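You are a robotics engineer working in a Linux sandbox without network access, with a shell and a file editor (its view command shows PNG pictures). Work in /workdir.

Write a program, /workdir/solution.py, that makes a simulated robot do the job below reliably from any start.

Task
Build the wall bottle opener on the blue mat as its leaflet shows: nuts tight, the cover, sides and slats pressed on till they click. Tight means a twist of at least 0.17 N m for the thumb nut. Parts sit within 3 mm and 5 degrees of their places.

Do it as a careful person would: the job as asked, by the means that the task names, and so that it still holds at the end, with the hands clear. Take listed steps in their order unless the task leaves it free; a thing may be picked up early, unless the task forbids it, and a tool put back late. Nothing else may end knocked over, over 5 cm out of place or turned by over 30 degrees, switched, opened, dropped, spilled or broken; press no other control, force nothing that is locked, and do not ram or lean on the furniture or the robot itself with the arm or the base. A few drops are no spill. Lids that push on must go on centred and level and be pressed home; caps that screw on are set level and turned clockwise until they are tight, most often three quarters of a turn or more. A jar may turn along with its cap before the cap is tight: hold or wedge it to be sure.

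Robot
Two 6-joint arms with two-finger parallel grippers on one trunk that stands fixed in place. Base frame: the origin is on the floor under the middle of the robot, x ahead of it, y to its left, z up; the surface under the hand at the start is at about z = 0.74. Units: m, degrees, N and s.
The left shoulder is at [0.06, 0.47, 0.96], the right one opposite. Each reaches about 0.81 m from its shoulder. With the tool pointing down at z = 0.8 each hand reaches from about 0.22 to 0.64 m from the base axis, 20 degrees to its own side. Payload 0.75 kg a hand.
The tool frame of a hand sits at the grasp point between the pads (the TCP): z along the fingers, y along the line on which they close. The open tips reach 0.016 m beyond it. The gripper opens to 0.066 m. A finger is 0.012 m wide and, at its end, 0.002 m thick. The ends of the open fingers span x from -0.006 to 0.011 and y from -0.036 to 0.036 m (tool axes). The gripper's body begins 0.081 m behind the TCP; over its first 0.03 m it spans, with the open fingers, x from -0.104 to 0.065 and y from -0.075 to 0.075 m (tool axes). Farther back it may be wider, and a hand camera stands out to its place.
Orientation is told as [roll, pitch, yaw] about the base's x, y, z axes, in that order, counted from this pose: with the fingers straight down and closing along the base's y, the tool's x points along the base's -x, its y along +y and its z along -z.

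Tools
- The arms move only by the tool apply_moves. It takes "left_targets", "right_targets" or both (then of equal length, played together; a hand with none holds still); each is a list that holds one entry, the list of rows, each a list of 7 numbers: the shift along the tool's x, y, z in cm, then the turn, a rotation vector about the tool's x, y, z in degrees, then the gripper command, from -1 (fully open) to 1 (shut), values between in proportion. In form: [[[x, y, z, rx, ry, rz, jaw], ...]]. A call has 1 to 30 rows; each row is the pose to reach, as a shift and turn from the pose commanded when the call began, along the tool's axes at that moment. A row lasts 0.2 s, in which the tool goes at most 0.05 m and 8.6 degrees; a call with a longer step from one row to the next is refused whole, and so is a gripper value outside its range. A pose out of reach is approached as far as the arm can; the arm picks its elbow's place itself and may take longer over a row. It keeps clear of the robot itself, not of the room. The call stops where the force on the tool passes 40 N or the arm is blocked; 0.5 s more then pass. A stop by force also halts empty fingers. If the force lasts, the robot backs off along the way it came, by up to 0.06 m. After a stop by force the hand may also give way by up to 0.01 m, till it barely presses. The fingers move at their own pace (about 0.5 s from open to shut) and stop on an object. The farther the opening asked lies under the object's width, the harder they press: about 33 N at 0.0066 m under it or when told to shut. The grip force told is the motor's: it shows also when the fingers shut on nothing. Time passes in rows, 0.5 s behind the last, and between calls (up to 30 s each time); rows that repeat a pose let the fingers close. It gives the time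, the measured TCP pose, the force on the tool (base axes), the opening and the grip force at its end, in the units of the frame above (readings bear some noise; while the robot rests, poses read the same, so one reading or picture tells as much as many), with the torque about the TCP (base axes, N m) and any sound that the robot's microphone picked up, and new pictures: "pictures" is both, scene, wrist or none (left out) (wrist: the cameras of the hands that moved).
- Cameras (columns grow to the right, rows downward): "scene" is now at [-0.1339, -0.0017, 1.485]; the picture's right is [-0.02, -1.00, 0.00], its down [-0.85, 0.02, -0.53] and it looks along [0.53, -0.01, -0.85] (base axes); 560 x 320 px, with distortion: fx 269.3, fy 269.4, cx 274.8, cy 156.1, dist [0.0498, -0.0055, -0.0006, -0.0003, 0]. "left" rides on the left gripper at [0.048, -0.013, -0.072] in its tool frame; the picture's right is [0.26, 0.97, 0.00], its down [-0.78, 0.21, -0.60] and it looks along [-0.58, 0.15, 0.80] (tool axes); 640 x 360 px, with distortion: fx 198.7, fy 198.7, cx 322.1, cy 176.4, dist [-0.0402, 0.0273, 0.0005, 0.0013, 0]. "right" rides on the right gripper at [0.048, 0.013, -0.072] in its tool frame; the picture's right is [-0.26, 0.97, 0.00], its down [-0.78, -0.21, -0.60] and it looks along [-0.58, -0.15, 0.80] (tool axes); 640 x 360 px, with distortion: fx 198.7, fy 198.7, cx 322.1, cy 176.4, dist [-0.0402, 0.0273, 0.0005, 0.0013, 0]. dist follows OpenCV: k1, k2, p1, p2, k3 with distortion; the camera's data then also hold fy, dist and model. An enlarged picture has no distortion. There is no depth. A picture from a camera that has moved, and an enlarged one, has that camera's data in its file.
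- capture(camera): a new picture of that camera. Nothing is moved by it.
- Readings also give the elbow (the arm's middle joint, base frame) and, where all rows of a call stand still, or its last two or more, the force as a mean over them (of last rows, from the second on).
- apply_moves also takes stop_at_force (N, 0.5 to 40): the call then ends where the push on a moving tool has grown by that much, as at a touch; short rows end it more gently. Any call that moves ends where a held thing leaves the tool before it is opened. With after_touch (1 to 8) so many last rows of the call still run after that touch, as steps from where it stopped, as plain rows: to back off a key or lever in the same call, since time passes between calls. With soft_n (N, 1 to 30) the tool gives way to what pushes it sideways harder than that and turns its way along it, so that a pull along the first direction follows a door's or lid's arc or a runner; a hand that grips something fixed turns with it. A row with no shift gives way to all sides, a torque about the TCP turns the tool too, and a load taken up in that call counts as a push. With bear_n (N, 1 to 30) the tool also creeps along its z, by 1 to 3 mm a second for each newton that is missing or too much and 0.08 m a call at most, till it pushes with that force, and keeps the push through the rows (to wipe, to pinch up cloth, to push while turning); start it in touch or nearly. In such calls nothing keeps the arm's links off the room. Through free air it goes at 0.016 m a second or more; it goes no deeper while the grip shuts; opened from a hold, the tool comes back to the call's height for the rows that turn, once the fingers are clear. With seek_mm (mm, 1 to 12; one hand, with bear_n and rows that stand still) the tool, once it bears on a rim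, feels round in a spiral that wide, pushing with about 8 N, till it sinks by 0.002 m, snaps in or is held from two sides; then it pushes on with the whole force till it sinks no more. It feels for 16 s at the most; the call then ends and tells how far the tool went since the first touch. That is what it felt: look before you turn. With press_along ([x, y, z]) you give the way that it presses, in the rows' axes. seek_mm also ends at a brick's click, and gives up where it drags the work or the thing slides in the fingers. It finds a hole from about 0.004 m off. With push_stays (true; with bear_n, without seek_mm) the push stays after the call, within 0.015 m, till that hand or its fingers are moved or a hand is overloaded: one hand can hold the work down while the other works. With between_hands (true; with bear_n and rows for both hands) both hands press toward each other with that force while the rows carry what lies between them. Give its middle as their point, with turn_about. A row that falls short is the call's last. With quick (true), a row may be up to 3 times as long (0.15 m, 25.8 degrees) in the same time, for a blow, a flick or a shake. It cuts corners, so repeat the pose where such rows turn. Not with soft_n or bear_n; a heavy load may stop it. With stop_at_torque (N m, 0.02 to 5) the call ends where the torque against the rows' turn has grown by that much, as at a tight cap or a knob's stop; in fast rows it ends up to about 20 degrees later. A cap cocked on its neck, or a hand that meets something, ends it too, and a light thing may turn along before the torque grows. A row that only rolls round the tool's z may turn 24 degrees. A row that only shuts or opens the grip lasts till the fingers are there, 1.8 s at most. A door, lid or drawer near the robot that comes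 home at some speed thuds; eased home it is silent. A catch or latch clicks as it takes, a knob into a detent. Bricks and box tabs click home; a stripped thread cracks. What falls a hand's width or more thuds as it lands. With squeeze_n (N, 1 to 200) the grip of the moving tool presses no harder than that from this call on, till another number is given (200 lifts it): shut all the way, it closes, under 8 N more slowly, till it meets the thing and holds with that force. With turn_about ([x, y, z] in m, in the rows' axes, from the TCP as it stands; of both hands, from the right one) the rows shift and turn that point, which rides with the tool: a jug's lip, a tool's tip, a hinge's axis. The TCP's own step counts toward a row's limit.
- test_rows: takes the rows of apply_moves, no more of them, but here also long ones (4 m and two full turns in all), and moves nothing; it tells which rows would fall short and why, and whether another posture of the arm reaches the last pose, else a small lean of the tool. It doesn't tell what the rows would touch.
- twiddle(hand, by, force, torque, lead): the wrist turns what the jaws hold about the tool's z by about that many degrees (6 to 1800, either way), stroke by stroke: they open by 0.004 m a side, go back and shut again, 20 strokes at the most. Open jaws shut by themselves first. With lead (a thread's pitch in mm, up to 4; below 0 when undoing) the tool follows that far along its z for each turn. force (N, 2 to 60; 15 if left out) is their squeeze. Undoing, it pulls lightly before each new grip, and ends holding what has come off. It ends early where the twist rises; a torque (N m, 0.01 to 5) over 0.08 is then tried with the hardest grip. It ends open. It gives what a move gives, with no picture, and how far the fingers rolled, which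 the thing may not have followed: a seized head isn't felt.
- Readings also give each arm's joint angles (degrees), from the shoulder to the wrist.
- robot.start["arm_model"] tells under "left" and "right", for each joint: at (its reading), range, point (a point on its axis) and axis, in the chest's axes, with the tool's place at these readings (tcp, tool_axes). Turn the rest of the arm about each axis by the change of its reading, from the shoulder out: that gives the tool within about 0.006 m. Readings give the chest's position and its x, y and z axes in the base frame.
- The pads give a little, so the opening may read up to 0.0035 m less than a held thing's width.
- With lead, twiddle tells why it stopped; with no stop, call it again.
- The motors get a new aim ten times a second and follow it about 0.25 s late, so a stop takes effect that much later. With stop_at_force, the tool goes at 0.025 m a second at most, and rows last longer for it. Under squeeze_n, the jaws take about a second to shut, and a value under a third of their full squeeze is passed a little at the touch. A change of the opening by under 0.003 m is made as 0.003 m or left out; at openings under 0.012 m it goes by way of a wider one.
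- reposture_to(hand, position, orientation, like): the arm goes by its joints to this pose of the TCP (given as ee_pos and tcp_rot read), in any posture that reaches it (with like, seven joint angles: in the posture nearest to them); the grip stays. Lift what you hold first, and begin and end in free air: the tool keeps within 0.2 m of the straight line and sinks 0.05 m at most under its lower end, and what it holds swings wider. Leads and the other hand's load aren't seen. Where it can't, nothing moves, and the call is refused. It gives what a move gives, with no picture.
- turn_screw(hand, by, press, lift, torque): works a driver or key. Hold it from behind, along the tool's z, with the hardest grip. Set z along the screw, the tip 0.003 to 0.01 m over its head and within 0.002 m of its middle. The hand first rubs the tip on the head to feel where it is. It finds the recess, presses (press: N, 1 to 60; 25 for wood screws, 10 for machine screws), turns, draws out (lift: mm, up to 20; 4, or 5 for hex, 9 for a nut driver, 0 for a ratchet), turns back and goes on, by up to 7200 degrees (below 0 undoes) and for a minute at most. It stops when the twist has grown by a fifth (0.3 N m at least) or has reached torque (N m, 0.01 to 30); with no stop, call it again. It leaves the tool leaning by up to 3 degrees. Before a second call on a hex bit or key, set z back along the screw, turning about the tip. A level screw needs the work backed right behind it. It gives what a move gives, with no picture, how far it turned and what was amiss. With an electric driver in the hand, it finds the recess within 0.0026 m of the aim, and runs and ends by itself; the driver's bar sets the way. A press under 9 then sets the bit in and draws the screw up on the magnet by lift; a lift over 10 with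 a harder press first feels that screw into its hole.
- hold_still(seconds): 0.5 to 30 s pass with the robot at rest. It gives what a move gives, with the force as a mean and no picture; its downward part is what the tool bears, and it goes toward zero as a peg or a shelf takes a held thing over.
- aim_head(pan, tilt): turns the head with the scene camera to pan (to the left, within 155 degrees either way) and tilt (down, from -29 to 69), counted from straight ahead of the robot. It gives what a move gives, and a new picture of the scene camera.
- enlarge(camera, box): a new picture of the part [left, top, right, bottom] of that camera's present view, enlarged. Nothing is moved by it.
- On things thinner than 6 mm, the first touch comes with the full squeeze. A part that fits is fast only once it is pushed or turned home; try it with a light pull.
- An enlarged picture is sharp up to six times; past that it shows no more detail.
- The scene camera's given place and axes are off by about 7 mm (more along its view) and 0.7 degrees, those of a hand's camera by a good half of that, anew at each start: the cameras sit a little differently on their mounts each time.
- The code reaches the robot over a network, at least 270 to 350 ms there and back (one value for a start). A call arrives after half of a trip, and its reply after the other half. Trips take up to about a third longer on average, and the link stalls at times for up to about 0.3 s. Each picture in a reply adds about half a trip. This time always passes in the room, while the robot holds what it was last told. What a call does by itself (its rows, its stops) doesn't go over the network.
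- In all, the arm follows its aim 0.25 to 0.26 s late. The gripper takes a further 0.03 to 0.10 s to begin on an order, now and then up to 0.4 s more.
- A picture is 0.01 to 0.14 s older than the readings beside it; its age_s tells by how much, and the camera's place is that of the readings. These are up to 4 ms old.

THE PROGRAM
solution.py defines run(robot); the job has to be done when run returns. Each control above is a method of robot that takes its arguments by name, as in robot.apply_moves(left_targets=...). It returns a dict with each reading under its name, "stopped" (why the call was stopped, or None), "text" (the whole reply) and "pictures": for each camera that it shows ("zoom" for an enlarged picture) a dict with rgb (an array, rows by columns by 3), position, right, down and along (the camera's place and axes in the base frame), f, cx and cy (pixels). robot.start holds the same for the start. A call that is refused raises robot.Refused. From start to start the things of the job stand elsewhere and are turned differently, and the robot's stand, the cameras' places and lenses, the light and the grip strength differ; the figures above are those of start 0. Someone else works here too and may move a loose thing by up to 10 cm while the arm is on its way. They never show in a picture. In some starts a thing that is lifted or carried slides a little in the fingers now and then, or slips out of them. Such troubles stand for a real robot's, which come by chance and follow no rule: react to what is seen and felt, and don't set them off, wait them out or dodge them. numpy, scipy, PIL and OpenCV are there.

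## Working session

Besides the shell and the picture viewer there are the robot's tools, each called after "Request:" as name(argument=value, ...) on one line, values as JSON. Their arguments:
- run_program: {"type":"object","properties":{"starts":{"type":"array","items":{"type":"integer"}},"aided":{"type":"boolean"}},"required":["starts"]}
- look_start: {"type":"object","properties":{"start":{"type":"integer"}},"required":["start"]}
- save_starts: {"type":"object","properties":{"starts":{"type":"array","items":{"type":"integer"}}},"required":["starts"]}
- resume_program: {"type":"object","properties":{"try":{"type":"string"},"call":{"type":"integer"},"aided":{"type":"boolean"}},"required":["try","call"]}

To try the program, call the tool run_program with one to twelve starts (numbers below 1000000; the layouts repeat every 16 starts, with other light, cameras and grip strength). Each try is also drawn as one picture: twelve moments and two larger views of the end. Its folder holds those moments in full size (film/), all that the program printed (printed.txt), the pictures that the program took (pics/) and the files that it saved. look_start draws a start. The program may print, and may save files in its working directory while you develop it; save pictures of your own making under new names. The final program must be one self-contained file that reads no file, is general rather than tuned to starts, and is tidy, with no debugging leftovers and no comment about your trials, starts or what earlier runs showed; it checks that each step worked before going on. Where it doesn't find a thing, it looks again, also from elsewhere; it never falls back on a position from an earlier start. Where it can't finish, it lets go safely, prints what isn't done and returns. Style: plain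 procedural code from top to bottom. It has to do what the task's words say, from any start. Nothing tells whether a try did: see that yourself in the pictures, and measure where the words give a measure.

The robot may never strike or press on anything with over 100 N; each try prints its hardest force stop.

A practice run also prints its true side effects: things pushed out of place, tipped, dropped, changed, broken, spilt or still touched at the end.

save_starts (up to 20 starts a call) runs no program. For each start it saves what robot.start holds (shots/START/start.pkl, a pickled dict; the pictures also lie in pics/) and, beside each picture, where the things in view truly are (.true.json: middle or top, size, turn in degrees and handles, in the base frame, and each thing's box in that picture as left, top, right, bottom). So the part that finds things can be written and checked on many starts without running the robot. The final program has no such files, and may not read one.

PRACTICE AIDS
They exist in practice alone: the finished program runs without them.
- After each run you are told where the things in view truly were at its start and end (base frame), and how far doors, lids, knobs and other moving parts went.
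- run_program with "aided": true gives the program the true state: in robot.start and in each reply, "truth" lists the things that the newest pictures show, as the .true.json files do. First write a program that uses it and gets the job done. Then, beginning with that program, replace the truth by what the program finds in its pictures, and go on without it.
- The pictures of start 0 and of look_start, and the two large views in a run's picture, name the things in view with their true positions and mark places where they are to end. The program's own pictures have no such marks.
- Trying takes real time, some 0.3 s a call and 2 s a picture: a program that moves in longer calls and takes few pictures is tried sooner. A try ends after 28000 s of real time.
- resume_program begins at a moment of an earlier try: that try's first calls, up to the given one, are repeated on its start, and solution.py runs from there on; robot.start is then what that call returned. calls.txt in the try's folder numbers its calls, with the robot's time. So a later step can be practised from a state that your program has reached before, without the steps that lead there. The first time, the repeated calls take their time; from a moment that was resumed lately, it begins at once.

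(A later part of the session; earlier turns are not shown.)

```bash
cd /workdir; cat src/f_look.py src/h_run.py; cat exp.py build.py ed.py
```

```text
# ---------------------------------------------------------------- looking

GOOD_MATCH = 0.5


def enlarged(robot, camera, box):
    return picture_of(robot.enlarge(camera=camera, box=[int(round(side)) for side in box])['pictures']['zoom'])


def overview(job, area):
    """A sharp picture of the scene camera that shows these points."""
    robot = job['robot']
    wide = picture_of(robot.capture(camera='scene')['pictures']['scene'])
    limit = np.array(wide['image'].shape[1::-1])
    pixels = np.clip(project(wide, area)[0], 0, limit)
    tile = limit // 4
    low, high = np.minimum(pixels.min(0), limit - tile), np.maximum(pixels.max(0) - tile, 0)
    counts = np.ceil(np.maximum(high - low, 0) / (tile - 4)).astype(int) + 1
    starts = itertools.product(*[np.linspace(a, b, count).round() for a, b, count in zip(low, high, counts)])
    picture = joined([enlarged(robot, 'scene', (*start, *(start + tile))) for start in starts])
    picture['pose'] = job['scene fix'] @ picture['pose']
    return picture


def hand_pictures(arm, points=None):
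    """A picture of the hand's camera, and an enlarged one round the points, at their likely true poses."""
    robot, hand = arm['robot'], arm['hand']
    pictures = [picture_of(robot.capture(camera=hand)['pictures'][hand])]
    age_errors(arm)

    def correct(picture):
        arm['joints'] = joints_at(hand, picture['pose'] @ invert(arm['mount']))
        picture['pose'] = true_tool(arm, arm['joints'], arm['error']) @ arm['mount']
    correct(pictures[0])
    if points is not None:
        limit = np.array(pictures[0]['image'].shape[1::-1])
        pixels = project(pictures[0], points)[0]
        span = limit * np.clip(((np.ptp(pixels, axis=0) + 24) / limit).max(), 0.25, 0.55)
        start = np.clip((pixels.min(0) + pixels.max(0) - span) / 2, 0, limit - span)
        pictures.append(enlarged(robot, hand, (*start, *(start + span))))
        correct(pictures[1])
    return pictures


def fingers_of(arm):
    return {'kind': 'fingers', 'shape': finger_shape(arm['gap'] + 0.002 * (arm['held'] is not None)), 'pose': grip_pose(arm)}


def measure_fingers(arm):
    """Finds where the fingers truly are before the hand's camera."""
    twists = spread(0.005, 0.005, 0.004, 0.004)
    for opening in (0.034, 0.014):
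        set_opening(arm, opening)
        pictures = hand_pictures(arm, carry(grip_pose(arm), np.array([(-0.01, -0.03, 0.02), (0.015, 0.03, -0.025)])))
        for picture in pictures:
            picture['pose'] = arm['mount']
        fingers = dict(fingers_of(arm), pose=arm['fingers'])
        group = mover([fingers], twists, arm['mount'][:3, 3])
        rough_fit(pictures[0], [fingers], [], group)
        fine_fit(pictures[:1], [fingers], [], [group])
        fine_fit(pictures, [fingers], [], [group])
        arm['fingers'], twists = fingers['pose'], twists @ np.linalg.cholesky(group['doubt']) * 2
    set_opening(arm, FULL_OPENING)


def grip_doubt(arm, scale):
    """How a part can sit askew between the fingers: mostly along their faces."""
    axes = grip_pose(arm)[:3, :3]
    sizes = np.array([scale, 0.3 * MM, scale, 0.7 * DEG, scale / MM * 1.5 * DEG, 0.7 * DEG])
    return np.kron(np.eye(2), axes) * sizes


def sits_well(body):
    return body['seen'] < 25 or body['match'] > GOOD_MATCH


def fit_grip(picture, arm, fingers, screens):
    """Finds the held part anew, however far it has turned between the fingers."""
    tip, trials = carry(fingers['pose'], TIP), []
    for angle in np.arange(-24, 25, 8) * DEG:
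        trial = dict(arm['held'], pose=twisted(arm['held']['pose'], np.r_[0, 0, 0, fingers['pose'][:3, 1] * angle], tip))
        group = mover([trial], grip_doubt(arm, 0.004), tip)
        rough_fit(picture, [trial], screens, group)
        fine_fit([picture], [trial], screens, [group])
        trials.append((trial['match'] - 0.2 * abs(angle), trial['pose']))
    arm['held']['pose'] = max(trials, key=lambda trial: trial[0])[1]


def fit_view(job, arm, pictures, fingers, still, target, leeway, first):
    """Fits the camera, the board, the loose things and the held part to the pictures of a hand's camera.

    A rough search comes first: for the camera by all that stands still, for the board apart from that, or for neither.
    """
    wide, held, screens = pictures[0], arm['held'], [fingers, job['surroundings']]
    carried, built = [] if held is None else [held], assembly(job)
    loose = [body for body in still if body.get('state') == 'loose']
    camera = tool_mover(arm, [*pictures, fingers, *carried], 0.2 * (leeway - 1))
    stir = 0.003 * leeway if job['board']['stirred'] else 0.0008 * leeway ** 1.5
    groups = [camera, mover(built, spread(stir, 0.0002, 0.05 * DEG, 6 * stir))]
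    if first == 'together':
        rough_fit(wide, still, screens + carried, camera)
    if first == 'apart':
        rough_fit(wide, [job['bench'], *loose], screens + carried + built, camera)
        rough_fit(wide, built, screens + carried + loose, groups[1])
    for body in loose:
        if body is target:
            groups.append(mover([body], leeway * spread(0.003, 0.0005, body['askew'], 1.5 * DEG), middle_of(body)))
            rough_fit(wide, [body], screens + [other for other in still if other is not body], groups[-1])
        else:
            groups.append(mover([body], spread(0.0015, 0.0004, 0, 0.7 * DEG)))
    if target is not None and target.get('state') == 'set':
        groups.append(mover([target], spread(0.0004, target['lift'] / 2 + 0.001, DEG, 0.3 * DEG), middle_of(target)))
        if target['lift']:
            rough_fit(wide, [target], screens + [other for other in still if other is not target], groups[-1])
    for body in carried:
        if leeway > 1 and first == 'together':
            fit_grip(wide, arm, fingers, screens)
        groups.append(mover([body], grip_doubt(arm, 0.002), carry(fingers['pose'], TIP)))
        rough_fit(wide, [body], screens, groups[-1])
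    fine_fit(pictures[:1], still + carried, screens, groups)
    return fine_fit(pictures, still + carried, screens, groups, FINER)[0], camera


def look(job, arm, target=None, close=True):
    """Takes pictures with the hand's camera and brings all that is known up to them.

    What doesn't fit stays as it was. Returns the wide picture if the board, the held part and the
    target all fit; else None.
    """
    held = arm['held']
    if held is not None:
        held['pose'] = grip_pose(arm) @ held['grip']
    wanted = [body for body in (held, target) if body is not None]
    points = carry(wanted[0]['pose'], wanted[0]['shape']['corners']) if wanted and close else None
    if close and held is not None:
        points = np.vstack([points, points - UP * 0.02])
    pictures = hand_pictures(arm, points)
    wide, fingers = pictures[0], fingers_of(arm)
    if held is not None:
        held['pose'] = fingers['pose'] @ held['grip']
    still = [body for body in things(job, job['surroundings'])
             if body['shape']['radius'] > 0.1 or in_frame(wide, *project(wide, middle_of(body)), -40)]
    members = [*pictures, fingers, *things(job), *wanted]
    for body in members:
        body.update(seen=0, match=0)
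    before, fits = [dict(body) for body in members], []
    for leeway, first in ((1, 'together'), (1, 'neither'), (1, 'apart'), (3, 'together'), (3, 'apart')):
        match, camera = fit_view(job, arm, pictures, fingers, still, target, leeway, first)
        sound = match > GOOD_MATCH and (sits_well(job['board']) or match > 0.65 and job['board']['match'] > 0.3)
        good = sound and all(body['seen'] >= 25 and sits_well(body) for body in wanted)
        fits.append((good, sound, match - 0.01 * leeway, camera, [dict(body) for body in members]))
        for body, old in zip(members, before):
            body['pose'] = old['pose']
        if good and sits_well(job['board']) and match > (0.72 if size((camera['twists'] @ camera['moved'])[3:]) < 1.5 * DEG else 0.82):
            break
    good, sound, match, camera, fitted = max(fits, key=lambda fit: fit[:3])
    for body, new in zip(members, fitted):
        body.update(seen=new['seen'], match=new['match'])
    job['debug'] = (pictures, [body for body in things(job, job['surroundings'])], fitted, members, match, camera, len(fits), good)
    if not sound:
        return None
    learn_errors(arm, camera)
    for body, new in zip(members, fitted):
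        if 'image' in body or body.get('state') != 'loose' and body is not held or sits_well(body):
            body['pose'] = new['pose']
    job['board']['stirred'] &= job['board']['seen'] < 25
    if held is not None and sits_well(held):
        held['grip'] = invert(fingers['pose']) @ held['pose']
    return wide if good else None


# ---------------------------------------------------------------- the job

# The leaflet's steps: the part, and its place on the board (mm and degrees).
STEPS = [(kind, flat(u * MM, v * MM, z * MM, yaw * DEG)) for kind, u, v, z, yaw in (
    ('plinth', -90, 0, 20, 0), ('opener', -90, 0, 30, 0), ('nut', -135, 0, 35, 0), ('nut', -45, 0, 35, 0),
    ('slug', 16, 0, 20, 0), ('cover', 16, 0, 20, 0), ('bottom', 147.15, 0, 12, 90),
    ('side', 108, 43, 10.6, 0), ('side', 108, -43, 10.6, 0), ('slat', 137, 0, 62.6, 0), ('slat', 79, 0, 62.6, 0))]


def do_step(job, kind, place):
    """Brings a part of this kind to its place, making up for what goes wrong. Returns whether that step is done."""
    job['failures'] = 0
    for _ in range(16):
        plan = plan_step(job, kind, place)
        job['log']('PLAN', kind, plan and (plan['move'], plan['arm']['hand'], round(float(plan['cost']), 1), round(-np.arcsin(plan['grasp'][2, 0]) / DEG), np.round(carry(plan['grasp'], TIP) * 1e3)))
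        arm, part, worked = None, None, False
        if plan is None:
            job['sought in vain'].clear()
        elif plan['move'] == 'slide':
            worked = slide_board(job, plan)
        else:
            arm, part = plan['arm'], plan['part']
            part['place'] = invert(job['board']['pose']) @ plan['goal']
            if pick_up(job, plan):
                worked = put_down(job, arm, plan['goal']) if plan['move'] == 'rest' else fit_part(job, arm)
            if worked and plan['move'] == 'fit':
                return kind != 'nut' or any(screw_tight(job, part) for _ in range(2))
        if not worked:
            job['log']('FAILED', kind)
            job['failures'] += 1 if plan else 3
            known = arm is not None and arm['held'] is not None and free_hand(job, arm)
            if job['failures'] > 7:
                break
            survey(job, None if known else part)
    return False


def centre_board(job):
    """Slides the board back to the mat's middle as far as it has left that."""
    for _ in range(4):
        plan = plan_centring(job)
        if plan is None:
            return
        if not slide_board(job, plan):
            survey(job)


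def steps_for(job):
    """The leaflet's steps, with the side that is farther from the robot before the other."""
    steps = list(STEPS)
    steps[7:9] = sorted(steps[7:9], key=lambda step: -(job['board']['pose'] @ step[1])[0, 3])
    return steps


def make_job(robot):
    return {'robot': robot, 'arms': [make_arm(robot, hand) for hand in HANDS], 'scene fix': np.eye(4), 'parts': [],
            'sought in vain': [], 'failures': 0}


def run(robot):
    job = make_job(robot)
    left = list(STEPS)
    try:
        if not get_ready(job):
            print('Nothing is done: the board and the mat were not found.')
            return
        left = steps_for(job)
        while left and do_step(job, *left[0]):
            left.pop(0)
            if len(left) in (3, 0):
                centre_board(job)
    except robot.Refused as refusal:
        print('The robot refused a call:', refusal)
    try:
        for arm in job['arms']:
            if arm['held'] is not None:
                free_hand(job, arm)
            go_home(job, arm)
    except robot.Refused as refusal:
        print('The hands could not be taken clear:', refusal)
    print('Not done: ' + ', '.join(kind for kind, _ in left) if left else 'The bottle opener is built.')
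"""development harness: logs, truth comparison, overlays, checkpoints"""
import sys,os; sys.path.insert(0,'/workdir')
import main
from main import *
from dbg import draw
from col import NAMES
import pickle,time,json,functools
cv2.setNumThreads(1)
np.set_printoptions(precision=1,suppress=True,linewidth=200)
ST={'truth':None,'n':0,'calls':0,'depth':0,'keep':0}
U=np.r_[[1e3]*3,[57.3]*3]
def tbodies(tr): return [{'kind':NAMES[t['name']],'c':np.array(t['centre']),'yaw':t['yaw'],'tilt':t['tilt']} for t in tr if t['name'] in NAMES]
def log(*a):
    with np.printoptions(precision=2):print(' '*ST['depth']+'#%d'%ST['calls'],*a,file=ST['f'],flush=True)
class Wrap:
    def __init__(s,r): s.r=r;s.start=r.start;s.Refused=r.Refused;s.log=open('replies.txt','w');ST['f']=open('log.txt','w')
    def __getattr__(s,n):
        f=getattr(s.r,n)
        def g(**k):
            r=f(**k);ST['calls']+=1
            if 'clock' in r:ST['last']=r
            if r.get('truth'):ST['truth']=r['truth']
            if r.get('heard') or r.get('stopped') or any('reach' in x for x in r):log('!!',r.get('heard'),r.get('stopped'),[x for x in r if 'reach' in x])
            s.log.write('#%d %s %s\n%s\n'%(ST['calls'],n,{a:b for a,b in k.items() if 'targets' not in a},r['text'].split('truth')[0][:1500]));s.log.flush()
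            return r
        return g
def rel(job,body):
    T=tbodies(ST['truth'] or []);b=[t for t in T if t['kind']=='board'];c=[t for t in T if t['kind']==body['kind']]
    if not b or not c:return ''
    Bt=flat(*b[0]['c'][:2],TABLE+.002,b[0]['yaw']*DEG);Be=job['board']['pose']
    e=carry(invert(Be),middle_of(body));t=min(c,key=lambda t:size(carry(invert(Bt),t['c'])-e));tt=carry(invert(Bt),t['c'])
    return 'true %s err %s tilt %.0f/%.0f'%(np.round(tt*1e3),(e-tt)*1e3,np.degrees(np.arccos(min(1,body['pose'][2,2]))),t['tilt'])
_look=main.look
def look(job,arm,target=None,close=True):
    r=_look(job,arm,target,close);pics,bodies,fitted,members,match,cam,n,good=job.pop('debug');ST['n']+=1
    F=[b for b in fitted if 'image' in b];S=[b for b in fitted if b.get('kind') in('fingers','surroundings')];B=[b for b in fitted if 'shape' in b and b['kind'] not in('fingers','surroundings')]
    cv2.imwrite('L%03d.jpg'%ST['n'],np.hstack([cv2.resize(draw(p,B,S),(640,360)) for p in F]))
    b=arm['held'] or target
    if ST['keep']:pickle.dump(dict(pics=[dict({k:p[k] for k in('pose','focal','centre','lens')},image=cv2.imencode('.png',p['image'].round().astype(np.uint8))[1]) for p in F],bodies=[{k:x.get(k) for k in('kind','pose','state')} for x in B],fingers=(S[0]['pose'],arm['gap']+.002*(arm['held'] is not None)),truth=ST['truth'],target=[i for i,x in enumerate(B) if b and x['kind']==b['kind'] and size(x['pose'][:3,3]-b['pose'][:3,3])<.002][:1]),open('L%03d.pkl'%ST['n'],'wb'))
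    o='' if b is None else '%s %.2f/%d %s'%(b['kind'],b['match'],b['seen'],rel(job,b))
    if arm['held'] is not None and 'place' in b:
        d=difference(np.eye(4),held_offset(job,arm))*U
        if size(d[:3])<60:o+=' at %s'%np.round(d,1)
    log('L%d'%ST['n'],'ok' if r is not None else 'BAD','x%d m%.2f brd %.2f/%d cam %.1f/%.1f'%(n,match,job['board']['match'],job['board']['seen'],*[size(x) for x in((cam['twists']@cam['moved'])*U).reshape(2,3)]),o)
    return r
main.look=look
def traced(name):
    f=getattr(main,name)
    def g(*a,**k):
        log(name,*[x for x in a if isinstance(x,str)]);ST['depth']+=1;r=f(*a,**k);ST['depth']-=1
        if r is False:log(name,'FALSE')
        return r
    setattr(main,name,g)
for n in'take_hold put_down slide_board catch_thread lower_onto hook_into push_down screw_tight survey press_on free_hand centre_board'.split():
    if hasattr(main,n):traced(n)
_bear=main.bear
def bear(arm,goal,force,*a,**k):
    r=_bear(arm,goal,force,*a,**k);job=ST['job'];p=arm['held']
    d=difference(np.eye(4),held_offset(job,arm)) if p is not None and 'place' in p else difference(goal,grip_pose(arm))
    log('  bear',force,np.round(d*U,1),r[arm['hand']+'_wrist_force']);return r
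main.bear=bear
_follow=main.follow
def follow(arm,path,free=True,**k):
    q=arm['joints'];pl=arm['play'].copy();r=_follow(arm,path,free,**k)
    if free and not r['stopped']:
        with open('moves.pkl','ab') as f:pickle.dump(dict(n=ST['calls'],hand=arm['hand'],q0=q,path=np.array(path),q=arm['joints'],aim=joints_at(arm['hand'],arm['aim']),play=pl,held=arm['held'] and arm['held']['kind'],F=r[arm['hand']+'_wrist_force']),f)
    return r
main.follow=follow
def save(job,name):
    j={k:v for k,v in job.items() if k not in('robot','debug','log')};j['arms']=[dict(a,robot=None) for a in job['arms']];pickle.dump(j,open(name,'wb'))
def load(robot,name):
    j=pickle.load(open(name,'rb'));j['robot']=robot;j['log']=log;ST['job']=j
    for a in j['arms']:a['robot']=robot
    for b in things(j)+j['parts']:
        if b['kind'] in SHAPES:b['shape']=SHAPES[b['kind']]
    j={**make_job(robot),**j};ST['job']=j
    for a in j['arms']:a.setdefault('adrift',False);a.setdefault('camera',picture_of(robot.start['pictures'].get(a['hand']) or pickle.load(open('/workdir/shots/0/start.pkl','rb'))['pictures'][a['hand']]));a['angles']=robot.start[a['hand']+'_joint angles']
    j['surroundings']['shape']=SURROUNDINGS
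    return j
def new_job(robot):
    ST['job']=dict(make_job(robot),log=log);return ST['job']
def steps(job,which,base=0):
    for i in which:
        save(job,'s%d_%d.pkl'%(i,base+ST['calls']));t=time.time();ok=main.do_step(job,*steps_for(job)[i]);ok and i in(7,10) and main.centre_board(job);print(i,STEPS[i][0],ok,'%.0fs'%(time.time()-t),end='; ',flush=True)
        if not ok:return False
    save(job,'s11_%d.pkl'%(base+ST['calls']));return True
def whole(robot,keep=0):
    job=new_job(Wrap(robot));ST['keep']=keep
    if not get_ready(job):print('NO BENCH');return
    log('MISSING',missing(job))
    steps(job,range(11))
    for a in job['arms']:go_home(job,a)
    import resource;print('cpu %.0f rss %d'%(time.process_time(),resource.getrusage(0).ru_maxrss>>10))
import glob,sys
text=''.join(open(f).read() for f in sorted(glob.glob('/workdir/src/[a-z]_*.py'))).rstrip()+'\n'
open('/workdir/main.py','w').write(text)
clean=''.join(l for l in text.splitlines(True) if "job['log']" not in l and "job['debug']" not in l)
open('/workdir/final.py','w').write(clean)
def sub(p,*pairs):
    p='/workdir/src/'+p if '/' not in p else p
    s=open(p).read()
    for a,b in pairs:
        assert s.count(a)==1,(p,a,s.count(a))
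        s=s.replace(a,b)
    open(p,'w').write(s)
def fn(p,name,new):
    import re
    p='/workdir/src/'+p;s=open(p).read()
    m=re.search(r'(?ms)^def %s\(.*?(?=^\S|\Z)'%name,s[:]) if 0 else None
    a=s.index('def %s('%name);m=re.search(r'\n\n\n(?=\S)|\n*\Z',s[a:]);b=a+m.start()
    s=s[:a]+new.strip('\n')+s[b:] if new else s[:a]+s[a+m.end():]
    open(p,'w').write(s)
```

```bash
cd /workdir; cat src/g_skills.py
```

```text
# ---------------------------------------------------------------- getting about and keeping track

HOMES = {'left': pose(DOWN, (0.25, 0.42, 1.05)), 'right': pose(DOWN, (0.25, -0.42, 1.05))}
KINDS = ('side', 'side', 'bottom', 'plinth', 'opener', 'slat', 'slat', 'cover', 'nut', 'nut', 'slug')
# Views for a hand's camera: the fingertips' place from the mat's middle, turn and lean. These are the
# left hand's; the right hand's are their mirror images.
FIRST_VIEWS = [((-0.14, 0.1, 0.17), 0, 0), ((-0.12, 0.08, 0.1), -50, 25), ((-0.1, 0.05, 0.09), -100, 30)]
MORE_VIEWS = [((-0.2, 0.05, 0.13), -90, 25), ((-0.03, 0.12, 0.12), 0, 30), ((-0.04, 0.16, 0.14), 40, 30), ((-0.2, 0.16, 0.15), 20, 0)]


def travel_to(job, arm, joints):
    path = plan_way(job, arm, joints)
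    if path is None and joint_margin(joints_for(arm, raised(grip_pose(arm), 0.03))) > 0:
        move(arm, raised(grip_pose(arm), 0.03))
        path = plan_way(job, arm, joints)
    return path is not None and not follow(arm, path)['stopped']


def go_home(job, arm):
    home = joints_at(arm['hand'], HOMES[arm['hand']])
    return np.abs(arm['joints'] - home).max() < 4 * DEG or travel_to(job, arm, home)


def travel(job, arm, goal):
    """Takes the fingers to a pose in free air, after the other arm has made room."""
    return all(go_home(job, other) for other in job['arms'] if other is not arm) and travel_to(job, arm, joints_for(arm, goal))


def go_to_view(job, arm, view):
    """Takes the hand to a view, or as near to it as the arm reaches with ease."""
    (x, y, z), turn, lean = view
    side = 1 if arm['hand'] == 'left' else -1
    for back, aside in ((0, 0), (0.02, 0.04), (0.04, 0.08), (0.06, 0.12), (0.08, 0.16)):
        goal = hand_pose(carry(job['bench']['pose'], np.array([x - back, (y + aside) * side, z])), turn * side * DEG, lean * DEG)
        if reach_costs(arm, goal) + room_costs(arm, goal[None], FULL_OPENING, things(job))[0] < 3:
            return travel(job, arm, goal)
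    return False


def missing(job):
    kinds = list(KINDS)
    for part in job['parts']:
        kinds.remove(part['kind'])
    return kinds


def find_missing(job, picture, screens=(), fallen=False):
    """Looks for each part whose place isn't known; for one that may have fallen, also on its side."""
    for kind in missing(job):
        angles = (0, *TIPPED.get(kind, ())) if fallen else (0,)
        found = [search(job, picture, kind, [*things(job), *screens], angle) for angle in angles]
        part = max(filter(None, found), key=lambda body: body['merit'] + 0.08 * (body['pose'][2, 2] > 0.9), default=None)
        if part is not None:
            job['parts'].append(dict(part, state='loose', askew=(3 if fallen else 0.1) * DEG))


def look_round(job, views, fallen=False):
    """Looks for the missing parts with the hands' cameras."""
    for arm, view in itertools.product(job['arms'], views):
        if missing(job) and go_to_view(job, arm, view):
            picture = look(job, arm)
            if picture is not None:
                find_missing(job, picture, [fingers_of(arm)], fallen)


def stands_there(job, picture, part):
    trial = dict(part)
    fine_fit([picture], [trial], things(job, part), [mover([trial], spread(0.002, 0.0005, 0, DEG))])
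    return trial['seen'] <= 12 or merit_of(job, picture, trial, things(job, part)) > 0.3


def survey(job, lost=None):
    """Checks from above that all is where it was, and finds anew what isn't, first of all the lost part."""
    job['parts'] = [part for part in job['parts'] if part is not lost]
    for arm in job['arms']:
        go_home(job, arm)
    picture = overview(job, carry(job['bench']['pose'], grid(*AREA, 0.04).reshape(-1, 3)))
    board, built = job['board'], assembly(job)
    fits, before = [], [body['pose'] for body in built]
    for leeway in (0.004, 0.015, 0.05):
        group = mover(built, spread(leeway, 0, 0, 4 * leeway))
        rough_fit(picture, built, things(job, *built), group)
        fits.append((fine_fit([picture], built, things(job, *built), [group])[0] - leeway, [body['pose'] for body in built]))
        for body, frame in zip(built, before):
            body['pose'] = frame
    match, poses = max(fits, key=lambda fit: fit[0])
    for body, frame in zip(built, poses if match > 0.4 else before):
        body['pose'] = frame
    board['stirred'] = True
    job['parts'] = [part for part in job['parts'] if part['state'] != 'loose' or stands_there(job, picture, part)]
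    find_missing(job, picture, fallen=True)
    look_round(job, FIRST_VIEWS + MORE_VIEWS, fallen=True)


def get_ready(job):
    """Finds the board and the parts, and lets each arm learn its errors. Returns whether the board was found."""
    for arm in job['arms']:
        reposture(arm, joints_at(arm['hand'], HOMES[arm['hand']]))
    for pan, tilt in ((3, 50), (-6, 56), (10, 44)):
        job['robot'].aim_head(pan=pan, tilt=tilt)
        picture = overview(job, np.array([(x, y, TABLE) for x in (0.23, 0.74) for y in (-0.34, 0.44)]))
        given = picture['pose']
        if find_bench(job, picture):
            break
    else:
        return False
    job['scene fix'] = picture['pose'] @ invert(given)
    job['board'].update(stirred=False, start=job['board']['pose'])
    find_missing(job, picture)
    for arm, view in itertools.product(job['arms'], FIRST_VIEWS):
        if go_to_view(job, arm, view):
            if np.array_equal(arm['fingers'], np.eye(4)):
                measure_fingers(arm)
            picture = look(job, arm)
            if picture is not None:
                find_missing(job, picture, [fingers_of(arm)])
    look_round(job, MORE_VIEWS)
    return True


# ---------------------------------------------------------------- picking up and putting down

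def squared(grip, kind):
    """The part's pose in the tool's frame once the fingers have squared it and drawn it to their middle."""
    axes = grip[:3, :3]
    faces = np.cross(axes[:, 2], np.cross((0, 1, 0), axes[:, 2])) if kind in ROUND else axes[:, np.abs(axes[1]).argmax()]
    turn = rotation(np.cross(faces * np.sign(faces[1]), (0, 1, 0)) * (abs(faces[1]) > np.cos(15 * DEG)))
    grip = pose(turn, TIP - turn @ TIP) @ grip
    return pose(place=(0, -carry(grip, UP * 0.0145)[1], 0)) @ grip


def holds(arm, width):
    return width - 0.0045 < arm['gap'] < width + 0.002


def let_go(arm):
    """Opens the fingers and lifts them clear."""
    set_opening(arm, min(FULL_OPENING, arm['gap'] + 0.01))
    arm['held'] = None
    move(arm, backed(grip_pose(arm), HOVER))


def take_hold(job, plan):
    """Looks at a thing from close by, and shuts the fingers on it. Returns whether they hold it."""
    arm, body = plan['arm'], plan['part']
    arm['opening'] = plan['opening']
    if not travel(job, arm, backed(body['pose'] @ plan['grasp'], HOVER)):
        return False
    if look(job, arm, body, body is not job['board']) is None:
        job['sought in vain'].append((body['kind'], middle_of(body)))
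        return False
    goal = body['pose'] @ plan['grasp']
    for _ in range(3):
        move(arm, backed(goal, 0.012))
        move(arm, goal, 0.003)
        off = difference(goal, grip_pose(arm))
        if size(off[:2]) < 0.0025 and abs(off[2]) < 0.002:
            break
    if size(off[:3]) < 0.005:
        for opening in [*np.arange(plan['opening'], plan['width'] + 0.004, -0.012)[1:], 0]:
            set_opening(arm, opening)
        if holds(arm, plan['width']):
            return True
        set_opening(arm, plan['opening'])
    move(arm, backed(goal, HOVER))
    return False


def pick_up(job, plan):
    arm, part = plan['arm'], plan['part']
    if not take_hold(job, plan):
        return False
    part.update(state='held', grip=squared(invert(grip_pose(arm)) @ part['pose'], part['kind']), width=plan['width'])
    part['came from'] = part['pose']
    arm.update(held=part, clicked=False)
    move(arm, backed(grip_pose(arm), HOVER))
    return holds(arm, plan['width'])


def carry_to(job, arm, goal):
    """Carries the held part to this pose. Returns whether it is still held, and seen well there."""
    part = arm['held']
    return (travel(job, arm, goal @ invert(part['grip'])) and holds(arm, part['width'])
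            and any(look(job, arm) is not None for _ in range(2)))


def put_down(job, arm, rest):
    """Sets the held part down at a free place. Returns whether it is seen there afterwards."""
    part = arm['held']
    if not carry_to(job, arm, raised(rest, HOVER)):
        return False
    move(arm, raised(rest, 0.01) @ invert(part['grip']))
    move(arm, rest @ invert(part['grip']), 0.002)
    if (grip_pose(arm) @ part['grip'])[2, 3] > rest[2, 3] + 0.0015:
        bear(arm, rest @ invert(part['grip']), 2)
    part.update(state='loose', pose=rest, askew=0.5 * DEG)
    let_go(arm)
    return look(job, arm, part) is not None


def free_hand(job, arm):
    """Empties a hand: at a free place if it can, else just over what is under it. Returns whether the part's place is known."""
    part = arm['held']
    if holds(arm, part['width']):
        rest = best_rest(arm, part, [part['came from'], *rests(job, part)], things(job))
        if rest is not None and put_down(job, arm, rest):
            return True
    if arm['held'] is not None and holds(arm, part['width']):
        points = np.vstack([carry(part['grip'], part['shape']['corners']), *gripper_points(arm['hand'], arm['gap'])])
        way = flat(0, 0, 0) - np.arange(0, 0.2, 0.002)[:, None, None] * np.outer((0, 0, 1, 0), (0, 0, 0, 1))
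        room = distance(placed(way @ grip_pose(arm), points), things(job)).min(1)
        move(arm, way[np.argmax(room < 0.003)] @ grip_pose(arm))
    if arm['held'] is not None:
        part['state'] = 'loose'
        let_go(arm)
    return False


def slide_board(job, plan):
    """Drags the board by a handle, with a pull that grows while it lags. Returns whether it is then seen near its goal."""
    arm, board = plan['arm'], job['board']
    if not take_hold(job, plan):
        return False
    grasp = invert(board['pose']) @ grip_pose(arm)
    way = np.array(between(board['pose'], plan['goal'], 0.001, 0.2 * DEG)) @ grasp
    tips, pull, reached = placed(way, TIP[None])[:, 0, :2], np.zeros(2), 0
    for _ in range(14 + len(way) // 4):
        ahead = min(reached + 7, len(way) - 1)
        stopped = bear(arm, way[ahead], 3, 3, pull)['stopped']
        tip = carry(grip_pose(arm), TIP)[:2]
        pull, reached = pull + 280 * (tips[ahead] - tip), np.linalg.norm(tips - tip, axis=1).argmin()
        job['log']('pull', pull, reached, len(way), (tips[ahead] - tip) * 1e3)
        if stopped or size(tips[-1] - tip) < 0.0015 or size(pull) > 24 or not holds(arm, plan['width']):
            break
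    ease(arm)
    frame = grip_pose(arm) @ invert(grasp)
    frame = flat(*frame[:2, 3], board['pose'][2, 3], yaw_of(frame))
    for body in assembly(job)[::-1]:
        body['pose'] = frame @ invert(board['pose']) @ body['pose']
    board['stirred'] = True
    let_go(arm)
    return look(job, arm, board, False) is not None and size(difference(board['pose'], plan['goal'])[:2]) < 0.012


def ease(arm):
    """Takes the load off an arm that is in touch."""
    return follow(arm, np.linspace(arm['target'], arm['joints'], 4)[1:], free=False)


# ---------------------------------------------------------------- fitting the parts

# The height over its place at which a part meets its studs, ring, groove or pegs.
ENTRY = {'plinth': 0.029, 'opener': 0.019, 'nut': 0.014, 'slug': 0.008, 'cover': 0.008, 'bottom': 0.008, 'side': 0.0093, 'slat': 0.009}
CLICKING = ('cover', 'side', 'slat')
HALF_TONGUE = {'bottom': 0.036, 'side': 0.03}
# Where a fingertip can press on a part (mm).
TOPS = {'plinth': ((-25, 0, 10), (25, 0, 10)), 'opener': ((-34, 0, 5), (34, 0, 5)), 'slug': ((0, 0, 20),),
        'cover': ((0, 0, 26),), 'bottom': ((0, 0, 49),), 'side': ((0, 0, 52),), 'slat': ((0, 0, 10), (0, -30, 10), (0, 30, 10))}
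TOUCH = 4
# The height over its place at which a nut meets the thread, and the twist at which a stroke ends.
THREAD, TIGHTENING = 0.006, 0.22


def held_at(job, part, offset):
    """The fingers' pose at which the held part has this pose in the frame of its place."""
    return job['board']['pose'] @ part['place'] @ offset @ invert(part['grip'])


def held_offset(job, arm):
    return invert(job['board']['pose'] @ arm['held']['place']) @ grip_pose(arm) @ arm['held']['grip']


def outward(part):
    """Which way along its y a panel's place faces away from the board's middle."""
    return np.sign(part['place'][:2, 1] @ part['place'][:2, 3])


def stud_view(job, arm, over):
    """A pose for the held part near this one, at which the hand's camera sees much of the studs past it."""
    part, board = arm['held'], job['board']
    shifts = grid((-0.045, -0.045), (0.046, 0.046), 0.015).reshape(-1, 3)
    poses = board['pose'] @ pose(place=shifts) @ over
    grips = poses @ invert(part['grip'])
    costs = reach_costs(arm, grips) + room_costs(arm, grips, part['width'], things(job)) + CHANCE.uniform(0, 1, len(grips))
    fingers = fingers_of(arm)
    for number, (frame, grip) in enumerate(zip(poses, grips)):
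        screens = [dict(part, pose=frame), dict(fingers, pose=grip), *assembly(job)[1:]]
        points = carry(invert(board['pose']), edge_samples(dict(arm['camera'], pose=grip @ arm['mount']), [board], screens)['point'])
        costs[number] += size(shifts[number]) / 0.03 - min(((points[:, 2] > 0.021) & (points[:, 0] < 0)).sum(), 28) / 4
    return poses[costs.argmin()]


def approach(job, arm):
    """Brings the held part over its place, after a look from where it doesn't hide that place."""
    part, board = arm['held'], job['board']
    over = flat(0, 0.004 * outward(part), 0.05) if part['kind'] == 'side' else flat(0, 0, max(0.03, ENTRY[part['kind']] + 0.014))
    over = part['place'] @ over
    if not carry_to(job, arm, stud_view(job, arm, over) if part['kind'] in ('plinth', 'opener') else board['pose'] @ over):
        return False
    move(arm, board['pose'] @ over @ invert(part['grip']))
    return True


def feel_for(job, arm, spots, point=np.zeros(3), tilt=np.eye(3)):
    """Leads a point of the held part over these spots of its mouth, in light touch, till it sinks in."""
    part = arm['held']
    entry, trim = ENTRY[part['kind']], np.zeros(2)

    def with_point_at(spot, height):
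        return held_at(job, part, pose(tilt, np.r_[spot, height] + point - tilt @ point))
    move(arm, with_point_at(spots[0], entry + 0.007))
    if look(job, arm) is None:
        return False
    move(arm, with_point_at(spots[0], entry), 0.002)
    job['board']['stirred'] = True
    for spot in spots:
        for _ in range(3):
            bear(arm, with_point_at(spot + trim, entry), TOUCH, 3)
            place = carry(held_offset(job, arm), point) - point
            if place[2] < entry - 0.0025:
                return True
            miss = spot - place[:2]
            if size(miss) < 0.0008:
                break
            trim = np.clip(trim + np.clip(0.7 * miss, -0.0012, 0.0012), -0.004, 0.004)
    return False


def catch_thread(job, arm):
    """Turns the held nut back and then clockwise under a light push, as far as the arm has room, so that its thread takes."""
    turns = np.arange(-10, 11) * 6 * DEG
    grips = held_at(job, arm['held'], flat(0, 0, THREAD + 0.001, turns))
    barred = turns[reach_costs(arm, grips) + room_costs(arm, grips, STROKE_OPENING, things(job)) > 7]
    last, first = max(barred[barred < 0], default=-np.inf), min(barred[barred > 0], default=np.inf)
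    arc = grips[(turns > last) & (turns < min(first, max(last, turns[0]) + 64 * DEG))]
    for grip in [*arc[-1:], *arc[::-2], arc[0]]:
        bear(arm, grip, TOUCH, 4)


def lower_onto(job, arm):
    """Puts the held part over its studs, ring or pegs and lowers it. Returns whether it went in."""
    part = arm['held']
    turns = np.arange(12) * 1.15
    spots = np.vstack([(0, 0), np.linspace(0.0012, 0.003, 12)[:, None] * np.column_stack([np.cos(turns), np.sin(turns)])])
    if not feel_for(job, arm, spots):
        return False
    drop, height = DROP.get(part['kind'], 0), held_offset(job, arm)[2, 3]
    if part['kind'] == 'nut':
        bear(arm, held_at(job, part, flat(0, 0, THREAD + 0.001)), TOUCH)
    else:
        for level in np.append(np.arange(height, drop + 0.005, -0.006), min(height, drop + 0.003)):
            bear(arm, held_at(job, part, flat(0, 0, level)), 2.5)
    sunk = ENTRY['nut'] - 0.003 if part['kind'] == 'nut' else min(drop + 0.005, ENTRY[part['kind']] - 0.0015)
    return (look(job, arm) is not None or sits_well(part)) and held_offset(job, arm)[2, 3] < sunk


def hook_into(job, arm):
    """Puts one end of the held panel into its groove, draws it up to the groove's end and levels it.

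    Returns whether both ends went in.
    """
    part = arm['held']
    end = 1 if carry(invert(part['grip']), TIP)[0] > 0 else -1
    corners = np.outer((end, -end), (HALF_TONGUE[part['kind']], 0, 0))
    spots = np.array([(-3 * end, y * outward(part)) for y in (2, 0.8, 0, -0.8, -1.5, 0, 1.5, 2.5, 0, -2.5)]) * MM
    if not feel_for(job, arm, spots, corners[0], about(1, 4.5 * DEG * end)):
        return False
    for _ in range(3):
        if look(job, arm) is None:
            return False
        low, high = carry(held_offset(job, arm), corners) - corners
        if max(low[2], high[2]) < ENTRY[part['kind']] - 0.0015:
            return True
        if low[2] > ENTRY[part['kind']] - 0.0015:
            return False
        job['board']['stirred'] = True
        slope = np.arcsin((high[2] - low[2]) / size(corners[0] * 2))
        for share in (1, 1, 0.6, 0.2, -0.3):
            tilt = about(1, share * slope * end)
            spot = np.array([0.0025 * end, 0, ENTRY[part['kind']] - 0.003])
            bear(arm, held_at(job, part, pose(tilt, spot + corners[0] - tilt @ corners[0])), TOUCH - 1, 3)
    return False


def push_down(arm, goal, forces=(8, 13, 18, 23, 28, 32)):
    """Pushes down ever harder till something clicks, and eases off."""
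    for force in forces:
        if arm['clicked'] or bear(arm, goal, force, 5)['stopped']:
            break
    ease(arm)


def press_on(job, part, top):
    """Presses a part home with the shut fingertips. Returns the arm that did; or None."""
    point = np.array(top) * MM + UP * 0.009
    plan = plan_touch(job, carry(part['pose'], point))
    if plan is None:
        return None
    arm, goal = plan
    touch = invert(part['pose']) @ goal
    if not travel(job, arm, raised(goal, HOVER)):
        return None
    look(job, arm)
    arm.update(opening=0, clicked=False)
    move(arm, raised(part['pose'] @ touch, 0.01))
    move(arm, part['pose'] @ touch, 0.002)
    push_down(arm, raised(part['pose'] @ touch, -0.005), *[] if part['kind'] in CLICKING else [(3, 7)])
    move(arm, raised(part['pose'] @ touch, HOVER))
    set_opening(arm, STROKE_OPENING)
    return arm


def screw_stroke(job, arm, nut, turns, lean):
    """Turns the nut by one stroke and goes back open. Returns whether it was held, and whether the twist ended the stroke."""
    grips = hand_pose(nut_centre(job, nut), turns, lean)
    move(arm, grips[0])
    set_opening(arm, 0)
    held, path = holds(arm, GRASPS['nut'][2] * MM), joints_for(arm, grips)
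    arm['target'] = arm['joints']
    stopped = held and 'torque' in str(follow(arm, path[1:], free=False, stop_at_torque=TIGHTENING)['stopped'])
    set_opening(arm, STROKE_OPENING)
    back = path[np.abs(path - arm['joints']).sum(1).argmin()::-2]
    follow(arm, np.vstack([back[1:], path[0]]), quick=True)
    return held, stopped


def screw_tight(job, nut):
    """Turns a nut down its stud, till the twist has ended two strokes or the fingers have long been sliding
    round it. Returns whether it got so far and the nut is seen down."""
    stroke = plan_stroke(job, nut)
    if stroke is None:
        return False
    arm, turns, lean = stroke
    arm['opening'] = STROKE_OPENING
    if not travel(job, arm, raised(hand_pose(nut_centre(job, nut), turns[0], lean), HOVER)):
        return False
    height, stops, misses, turned_down = height_over_place(job, arm, nut, THREAD), 0, 0, 0
    for count in range(1, int(4500 * DEG / np.ptp(turns))):
        held, stopped = screw_stroke(job, arm, nut, turns, lean)
        if stopped or not held or count % 3 == 0:
            height = height_over_place(job, arm, nut, THREAD)
        down = height is not None and height < 0.0015
        stops, misses = stops + (stopped and down), misses + (not held or stopped and not down)
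        turned_down += np.ptp(turns) * (held and down)
        tight = stops == 2 or turned_down > 1000 * DEG
        job['log']('stroke', count, held, stopped, height)
        if tight or misses == 4:
            break
    move(arm, raised(grip_pose(arm), HOVER))
    return tight and in_place(job, arm, nut)


def height_over_place(job, arm, part, lift=0.0):
    """Looks how far the highest end of a part that was let go stands over its place; None if it isn't seen there."""
    place = job['board']['pose'] @ part['place']
    part.update(state='set', lift=lift, pose=raised(place, lift / 2))
    job['board']['stirred'] = True
    seen = look(job, arm, part) is not None
    place, corners = job['board']['pose'] @ part['place'], part['shape']['corners']
    off, part['pose'] = carry(part['pose'], corners) - carry(place, corners), place
    job['log']('over place', off.max(0) * 1e3, off.min(0) * 1e3)
    return off[:, 2].max() if seen else None


def in_place(job, arm, part, lift=0.0):
    """Looks, if need be from farther up too, whether a part sits at its place or up to the lift over it."""
    height = height_over_place(job, arm, part, lift + 0.002)
    if height is None and joint_margin(joints_for(arm, raised(grip_pose(arm), 0.025))) > 0:
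        move(arm, raised(grip_pose(arm), 0.025))
        height = height_over_place(job, arm, part, lift + 0.002)
    return height is not None and height < 0.0023 + lift


def fit_part(job, arm):
    """Fits the held part. Returns whether it has clicked home or is seen at its place afterwards."""
    part = arm['held']
    kind = part['kind']
    for _ in range(3):
        if not approach(job, arm):
            return False
        if hook_into(job, arm) if kind in SLOTTED else lower_onto(job, arm):
            break
        ease(arm)
        move(arm, raised(grip_pose(arm), 0.02))
    else:
        return False
    if kind == 'nut':
        catch_thread(job, arm)
    push_down(arm, raised(grip_pose(arm), -0.003), *[] if kind in CLICKING else [()])
    let_go(arm)
    if kind == 'nut':
        return in_place(job, arm, part, THREAD + 0.002)
    for top in TOPS[kind] * 2:
        seen = in_place(job, arm, part)
        if arm['clicked'] if kind in CLICKING else seen:
            return True
        arm = press_on(job, part, top) or arm
    return in_place(job, arm, part)
```

```bash
cd /workdir; cat t_s39.py; cat t_fetch3.py; ls runs | tail -15; grep -v '  bear\|stroke\|pull' runs/032_start33/log.txt | sed -n '/PLAN cover/,$p' | head -70
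```

```text
from exp import *
from rep import raw
import glob
class R: 
    start=pickle.load(open('shots/0/start.pkl','rb'))
ST['f']=sys.stdout
j=load(R,'runs/032_start39/s1_68.pkl')
main.go_home=lambda *a:True
np.set_printoptions(precision=4)
for F in (['102_zoom','103_zoom'],['105_zoom','106_zoom']):
    pic=joined([picture_of(raw('runs/032_start39/pics/%s.png'%f)) for f in F]);pic['pose']=j['scene fix']@pic['pose']
    main.overview=lambda *a:pic
    op=[p for p in j['parts'] if p['kind']=='opener'][0];print('was',op['pose'][:3,3],yaw_of(op['pose'])/DEG,j['board']['pose'][:3,3],yaw_of(j['board']['pose'])/DEG)
    j['failures']=1
    main.survey(j,op)
    op=[p for p in j['parts'] if p['kind']=='opener'][0]
    print('now',op['pose'][:3,3],yaw_of(op['pose'])/DEG,op['merit'],j['board']['pose'][:3,3],yaw_of(j['board']['pose'])/DEG)
    cv2.imwrite('v/x.png',draw(pic,things(j,j['surroundings'])))
    print(plan_transfer(j,op,op['pose'],things(j,op),0,30) is not None, plan_step(j,*STEPS[1]) is not None)
from t_pl2 import *
from scipy.optimize import minimize
np.set_printoptions(precision=1,suppress=True,linewidth=200)
def terms(job,arm,nut,G,op=0.033):
    centre=carry(nut['pose'],UP*0.0145)
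    grips=hand_pose(centre,*G.T[:3])@pose(place=np.insert(G[:,3:],1,0,axis=1))
    level=grips[:,:3,1]*(1,1,0)
    rim=0.0118*level/np.linalg.norm(level,axis=1,keepdims=True)
    P=np.stack([sg*rim+h*UP for sg in(1,-1) for h in np.linspace(-.0065,.0065,7)],1)
    across,_,along=placed(invert(grips),centre+P).T
    pads=np.minimum(0.016-along,0.005+0.2*(0.016-along)-np.abs(across)).reshape(2,7,-1).max(1).min(0)
    q=joints_for(arm,grips);R=main.JOINT_RANGE.copy();R[1,1]=70*DEG;R[0,2]=16*DEG
    jm=np.minimum(q-R[0],R[1]-q).min(-1)/DEG
    near=jm>-4
    f=np.full(len(G),-.02);b=f.copy();a=f.copy()
    if near.any():
        g=grips[near];fing,body=gripper_points(arm['hand'],op);ob=things(job,nut)
        f[near]=distance(placed(g,fing),ob,.03).min(1);b[near]=distance(placed(g,body),ob,.03).min(1)
        el=arm_at(arm['hand'],q[near])[1];w=g[:,:3,3]-HAND*g[:,:3,2]
        a[near]=distance(w[:,None]+np.linspace(0,1,20)[:,None]*(el-w)[:,None],ob).min(1)-.024
    return np.column_stack([pads*1e3,jm,f*1e3,b*1e3,a*1e3]),q
def bind(job,arm,nut,g):
    grip=hand_pose(carry(nut['pose'],UP*0.0145),*g[:3])@pose(place=np.insert(g[3:],1,0));body=gripper_points('left',.033)[1]
    d=distance(carry(grip,body),things(job,nut));k=d.argmin();return '%s %s'%(body[k]*1e3,carry(invert(job['bench']['pose'])@grip,body[k])*1e3)
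for s in map(int,sys.argv[1:]):
  job=mk(s);arm=job['arms'][0];nut=max([p for p in job['parts'] if p['kind']=='nut'],key=lambda p:p['pose'][0,3]) if s!=14 else max([p for p in job['parts'] if p['kind']=='nut'],key=lambda p:p['pose'][0,3])
  print(s,nut['pose'][:3,3]*1e3)
  W=np.array([1,1.5,1.5,.5,.5])
  for roll in (-48,-42,-32,-24,-12,0,12,24,32,42,48):
    for t0 in range(0,360,60):
      low=np.array([t0*DEG,-75*DEG,(roll-3)*DEG,-.009,-.01]);high=np.array([(t0+60)*DEG,75*DEG,(roll+3)*DEG,.009,.01])
      G=CHANCE.uniform(low,high,(600,5))
      for sc in (6,4,3,2,1,1,.5):
        T,q=terms(job,arm,nut,G);m=(T*W).min(1);G=G[np.argsort(-m)[:12]]
        G=np.vstack([G,np.clip(CHANCE.normal(np.repeat(G,10,0),sc*np.array([DEG,DEG,DEG,.3*MM,.3*MM])),low,high)])
      T,q=terms(job,arm,nut,G);m=(T*W).min(1);i=m.argmax()
      if m[i]>-2.5:print(bind(job,arm,nut,G[i]),'%.1f'%m[i],G[i]*(57.3,57.3,57.3,1e3,1e3),T[i],q[i]/DEG,flush=True)
029_start27
030_start14
031_start32
032_start28
032_start30
032_start33
032_start34
032_start36
032_start37
032_start39
032_start40
032_start41
032_start42
032_start45
032_start47
#418 PLAN cover ('rest', 'right', 3.6, 20, array([-0., -0., 11.]))
#418 take_hold
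 #423 L48 ok x5 m0.71 brd 0.78/199 cam 2.4/0.2 cover 0.66/413 true [231.  -6.  11.] err [ 0.8 -0.4 -0.2] tilt 0/0
#427 put_down
 #431 L49 ok x1 m0.73 brd 0.91/53 cam 0.9/0.3 cover 0.62/380 true [ 221. -246.   50.] err [-0.  -1.5 -0.5] tilt 1/0 at [ 3.  -1.6 38.8 -1.2  0.9 -0.2]
 #437 L50 ok x5 m0.70 brd 0.85/53 cam 0.3/0.1 cover 0.63/419 true [ 223. -246.   11.] err [ 0.1 -2.1 -0.3] tilt 1/0
#437 PLAN cover ('fit', 'left', 0.7, 25, array([-0., -0., 11.]))
#437 take_hold
 #443 L51 ok x1 m0.75 brd 0.92/30 cam 1.9/0.1 cover 0.71/406 true [ 223. -246.   11.] err [-0.4 -1.4 -0.5] tilt 0/0
#452 L52 BAD x5 m0.64 brd 0.67/477 cam 0.9/0.2 cover 0.49/360 true [14.  2. 68.] err [-0.5  0.2 -0.2] tilt 1/0 at [ 0.9 -3.5 34.1 -0.4  0.5  0.4]
#454 L53 ok x5 m0.71 brd 0.67/480 cam 0.1/0.0 cover 0.70/349 true [14.  2. 68.] err [ 0.3  0.9 -0.2] tilt 1/0 at [ 0.5 -3.5 34.8 -0.  -0.5  0.3]
#455 lower_onto
 #458 L54 ok x5 m0.70 brd 0.69/342 cam 0.1/0.1 cover 0.70/353 true [15. -1. 47.] err [ 0.6  0.7 -0.1] tilt 1/1 at [ 0.2 -0.1 13.9 -0.1  0.9 -0. ]
 #469 L55 ok x1 m0.74 brd 0.77/260 cam 0.3/0.0 cover 0.69/339 true [15. -1. 33.] err [ 1.1  1.1 -0.1] tilt 2/2 at [-0.7 -0.5 -0.1 -0.9  2.3 -0. ]
#469 push_down
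#480 L56 ok x1 m0.74 brd 0.79/275 cam 0.2/0.1 cover 0.71/398 true [16.  0. 33.] err [ 0.1  0.1 -0.2] tilt 0/0
#480 over place [ 0.36 -0.04 -0.08] [ 0.17 -0.18 -0.4 ]
#480 press_on
 #483 L57 ok x1 m0.73 brd 0.89/294 cam 1.3/0.3 
 #485 push_down
#496 L58 ok x5 m0.70 brd 0.87/320 cam 0.6/0.1 cover 0.63/391 true [16.  0. 33.] err [-0.2 -0.4  0.2] tilt 0/0
#496 over place [-0.2   0.23  0.34] [-0.25  0.07  0.12]
#496 press_on
 #498 L59 ok x1 m0.74 brd 0.89/301 cam 0.2/0.0 
 #500 push_down
#511 L60 ok x5 m0.69 brd 0.87/316 cam 0.3/0.1 cover 0.62/386 true [16.  0. 33.] err [-0.4 -0.   1.7] tilt 2/0
#511 over place [0.43 0.73 2.37] [-0.23  0.06  1.09]
#511 FAILED cover
#511 survey
 #520 L61 ok x1 m0.82 brd 0.87/191 cam 1.0/0.1 
#520 PLAN cover None
#520 FAILED cover
#520 survey
 #528 L62 ok x1 m0.82 brd 0.87/186 cam 0.3/0.1 
#528 PLAN cover ('rest', 'left', 8.2, 65, array([-0., -0., 11.]))
#528 take_hold
 #531 L63 BAD x5 m0.64 brd 0.92/69 cam 1.7/0.3 cover 0.49/259 true [16.  0. 33.] err [-146.6 -195.    -5.7] tilt 90/0
#531 take_hold FALSE
#531 FAILED cover
#531 survey
 #539 L64 ok x1 m0.81 brd 0.84/189 cam 0.8/0.3 
#539 PLAN cover ('fit', 'left', 2.4, -5, array([ 0.,  0., 11.]))
#539 take_hold
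 #543 L65 ok x4 m0.75 brd 0.86/224 cam 1.2/0.3 cover 0.56/63 true [16.  0. 33.] err [-162.9    9.8  -19.9] tilt 15/0
#550 take_hold FALSE
#550 FAILED cover
#550 survey
 #559 L66 ok x1 m0.81 brd 0.84/188 cam 0.6/0.2 
#559 PLAN cover ('fit', 'left', 4.8, 40, array([-0., -0., 11.]))
#559 take_hold
 #562 L67 BAD x5 m0.46 brd 0.51/89 cam 45.6/4.3 cover 0.48/57 true [16.  0. 33.] err [-30.2 148.7 -22. ] tilt 0/0
#562 take_hold FALSE
#562 FAILED cover
#562 survey
 #571 L68 ok x1 m0.81 brd 0.84/189 cam 0.2/0.1 
#571 PLAN cover ('rest', 'left', 7.3, 65, array([-0., -0., 11.]))
#571 take_hold
 #574 L69 ok x5 m0.68 brd 0.91/71 cam 1.2/0.2 cover 0.52/74 true [16.  0. 33.] err [-198.3 -187.6   -5.6] tilt 102/0
#583 take_hold FALSE
#583 FAILED cover
```

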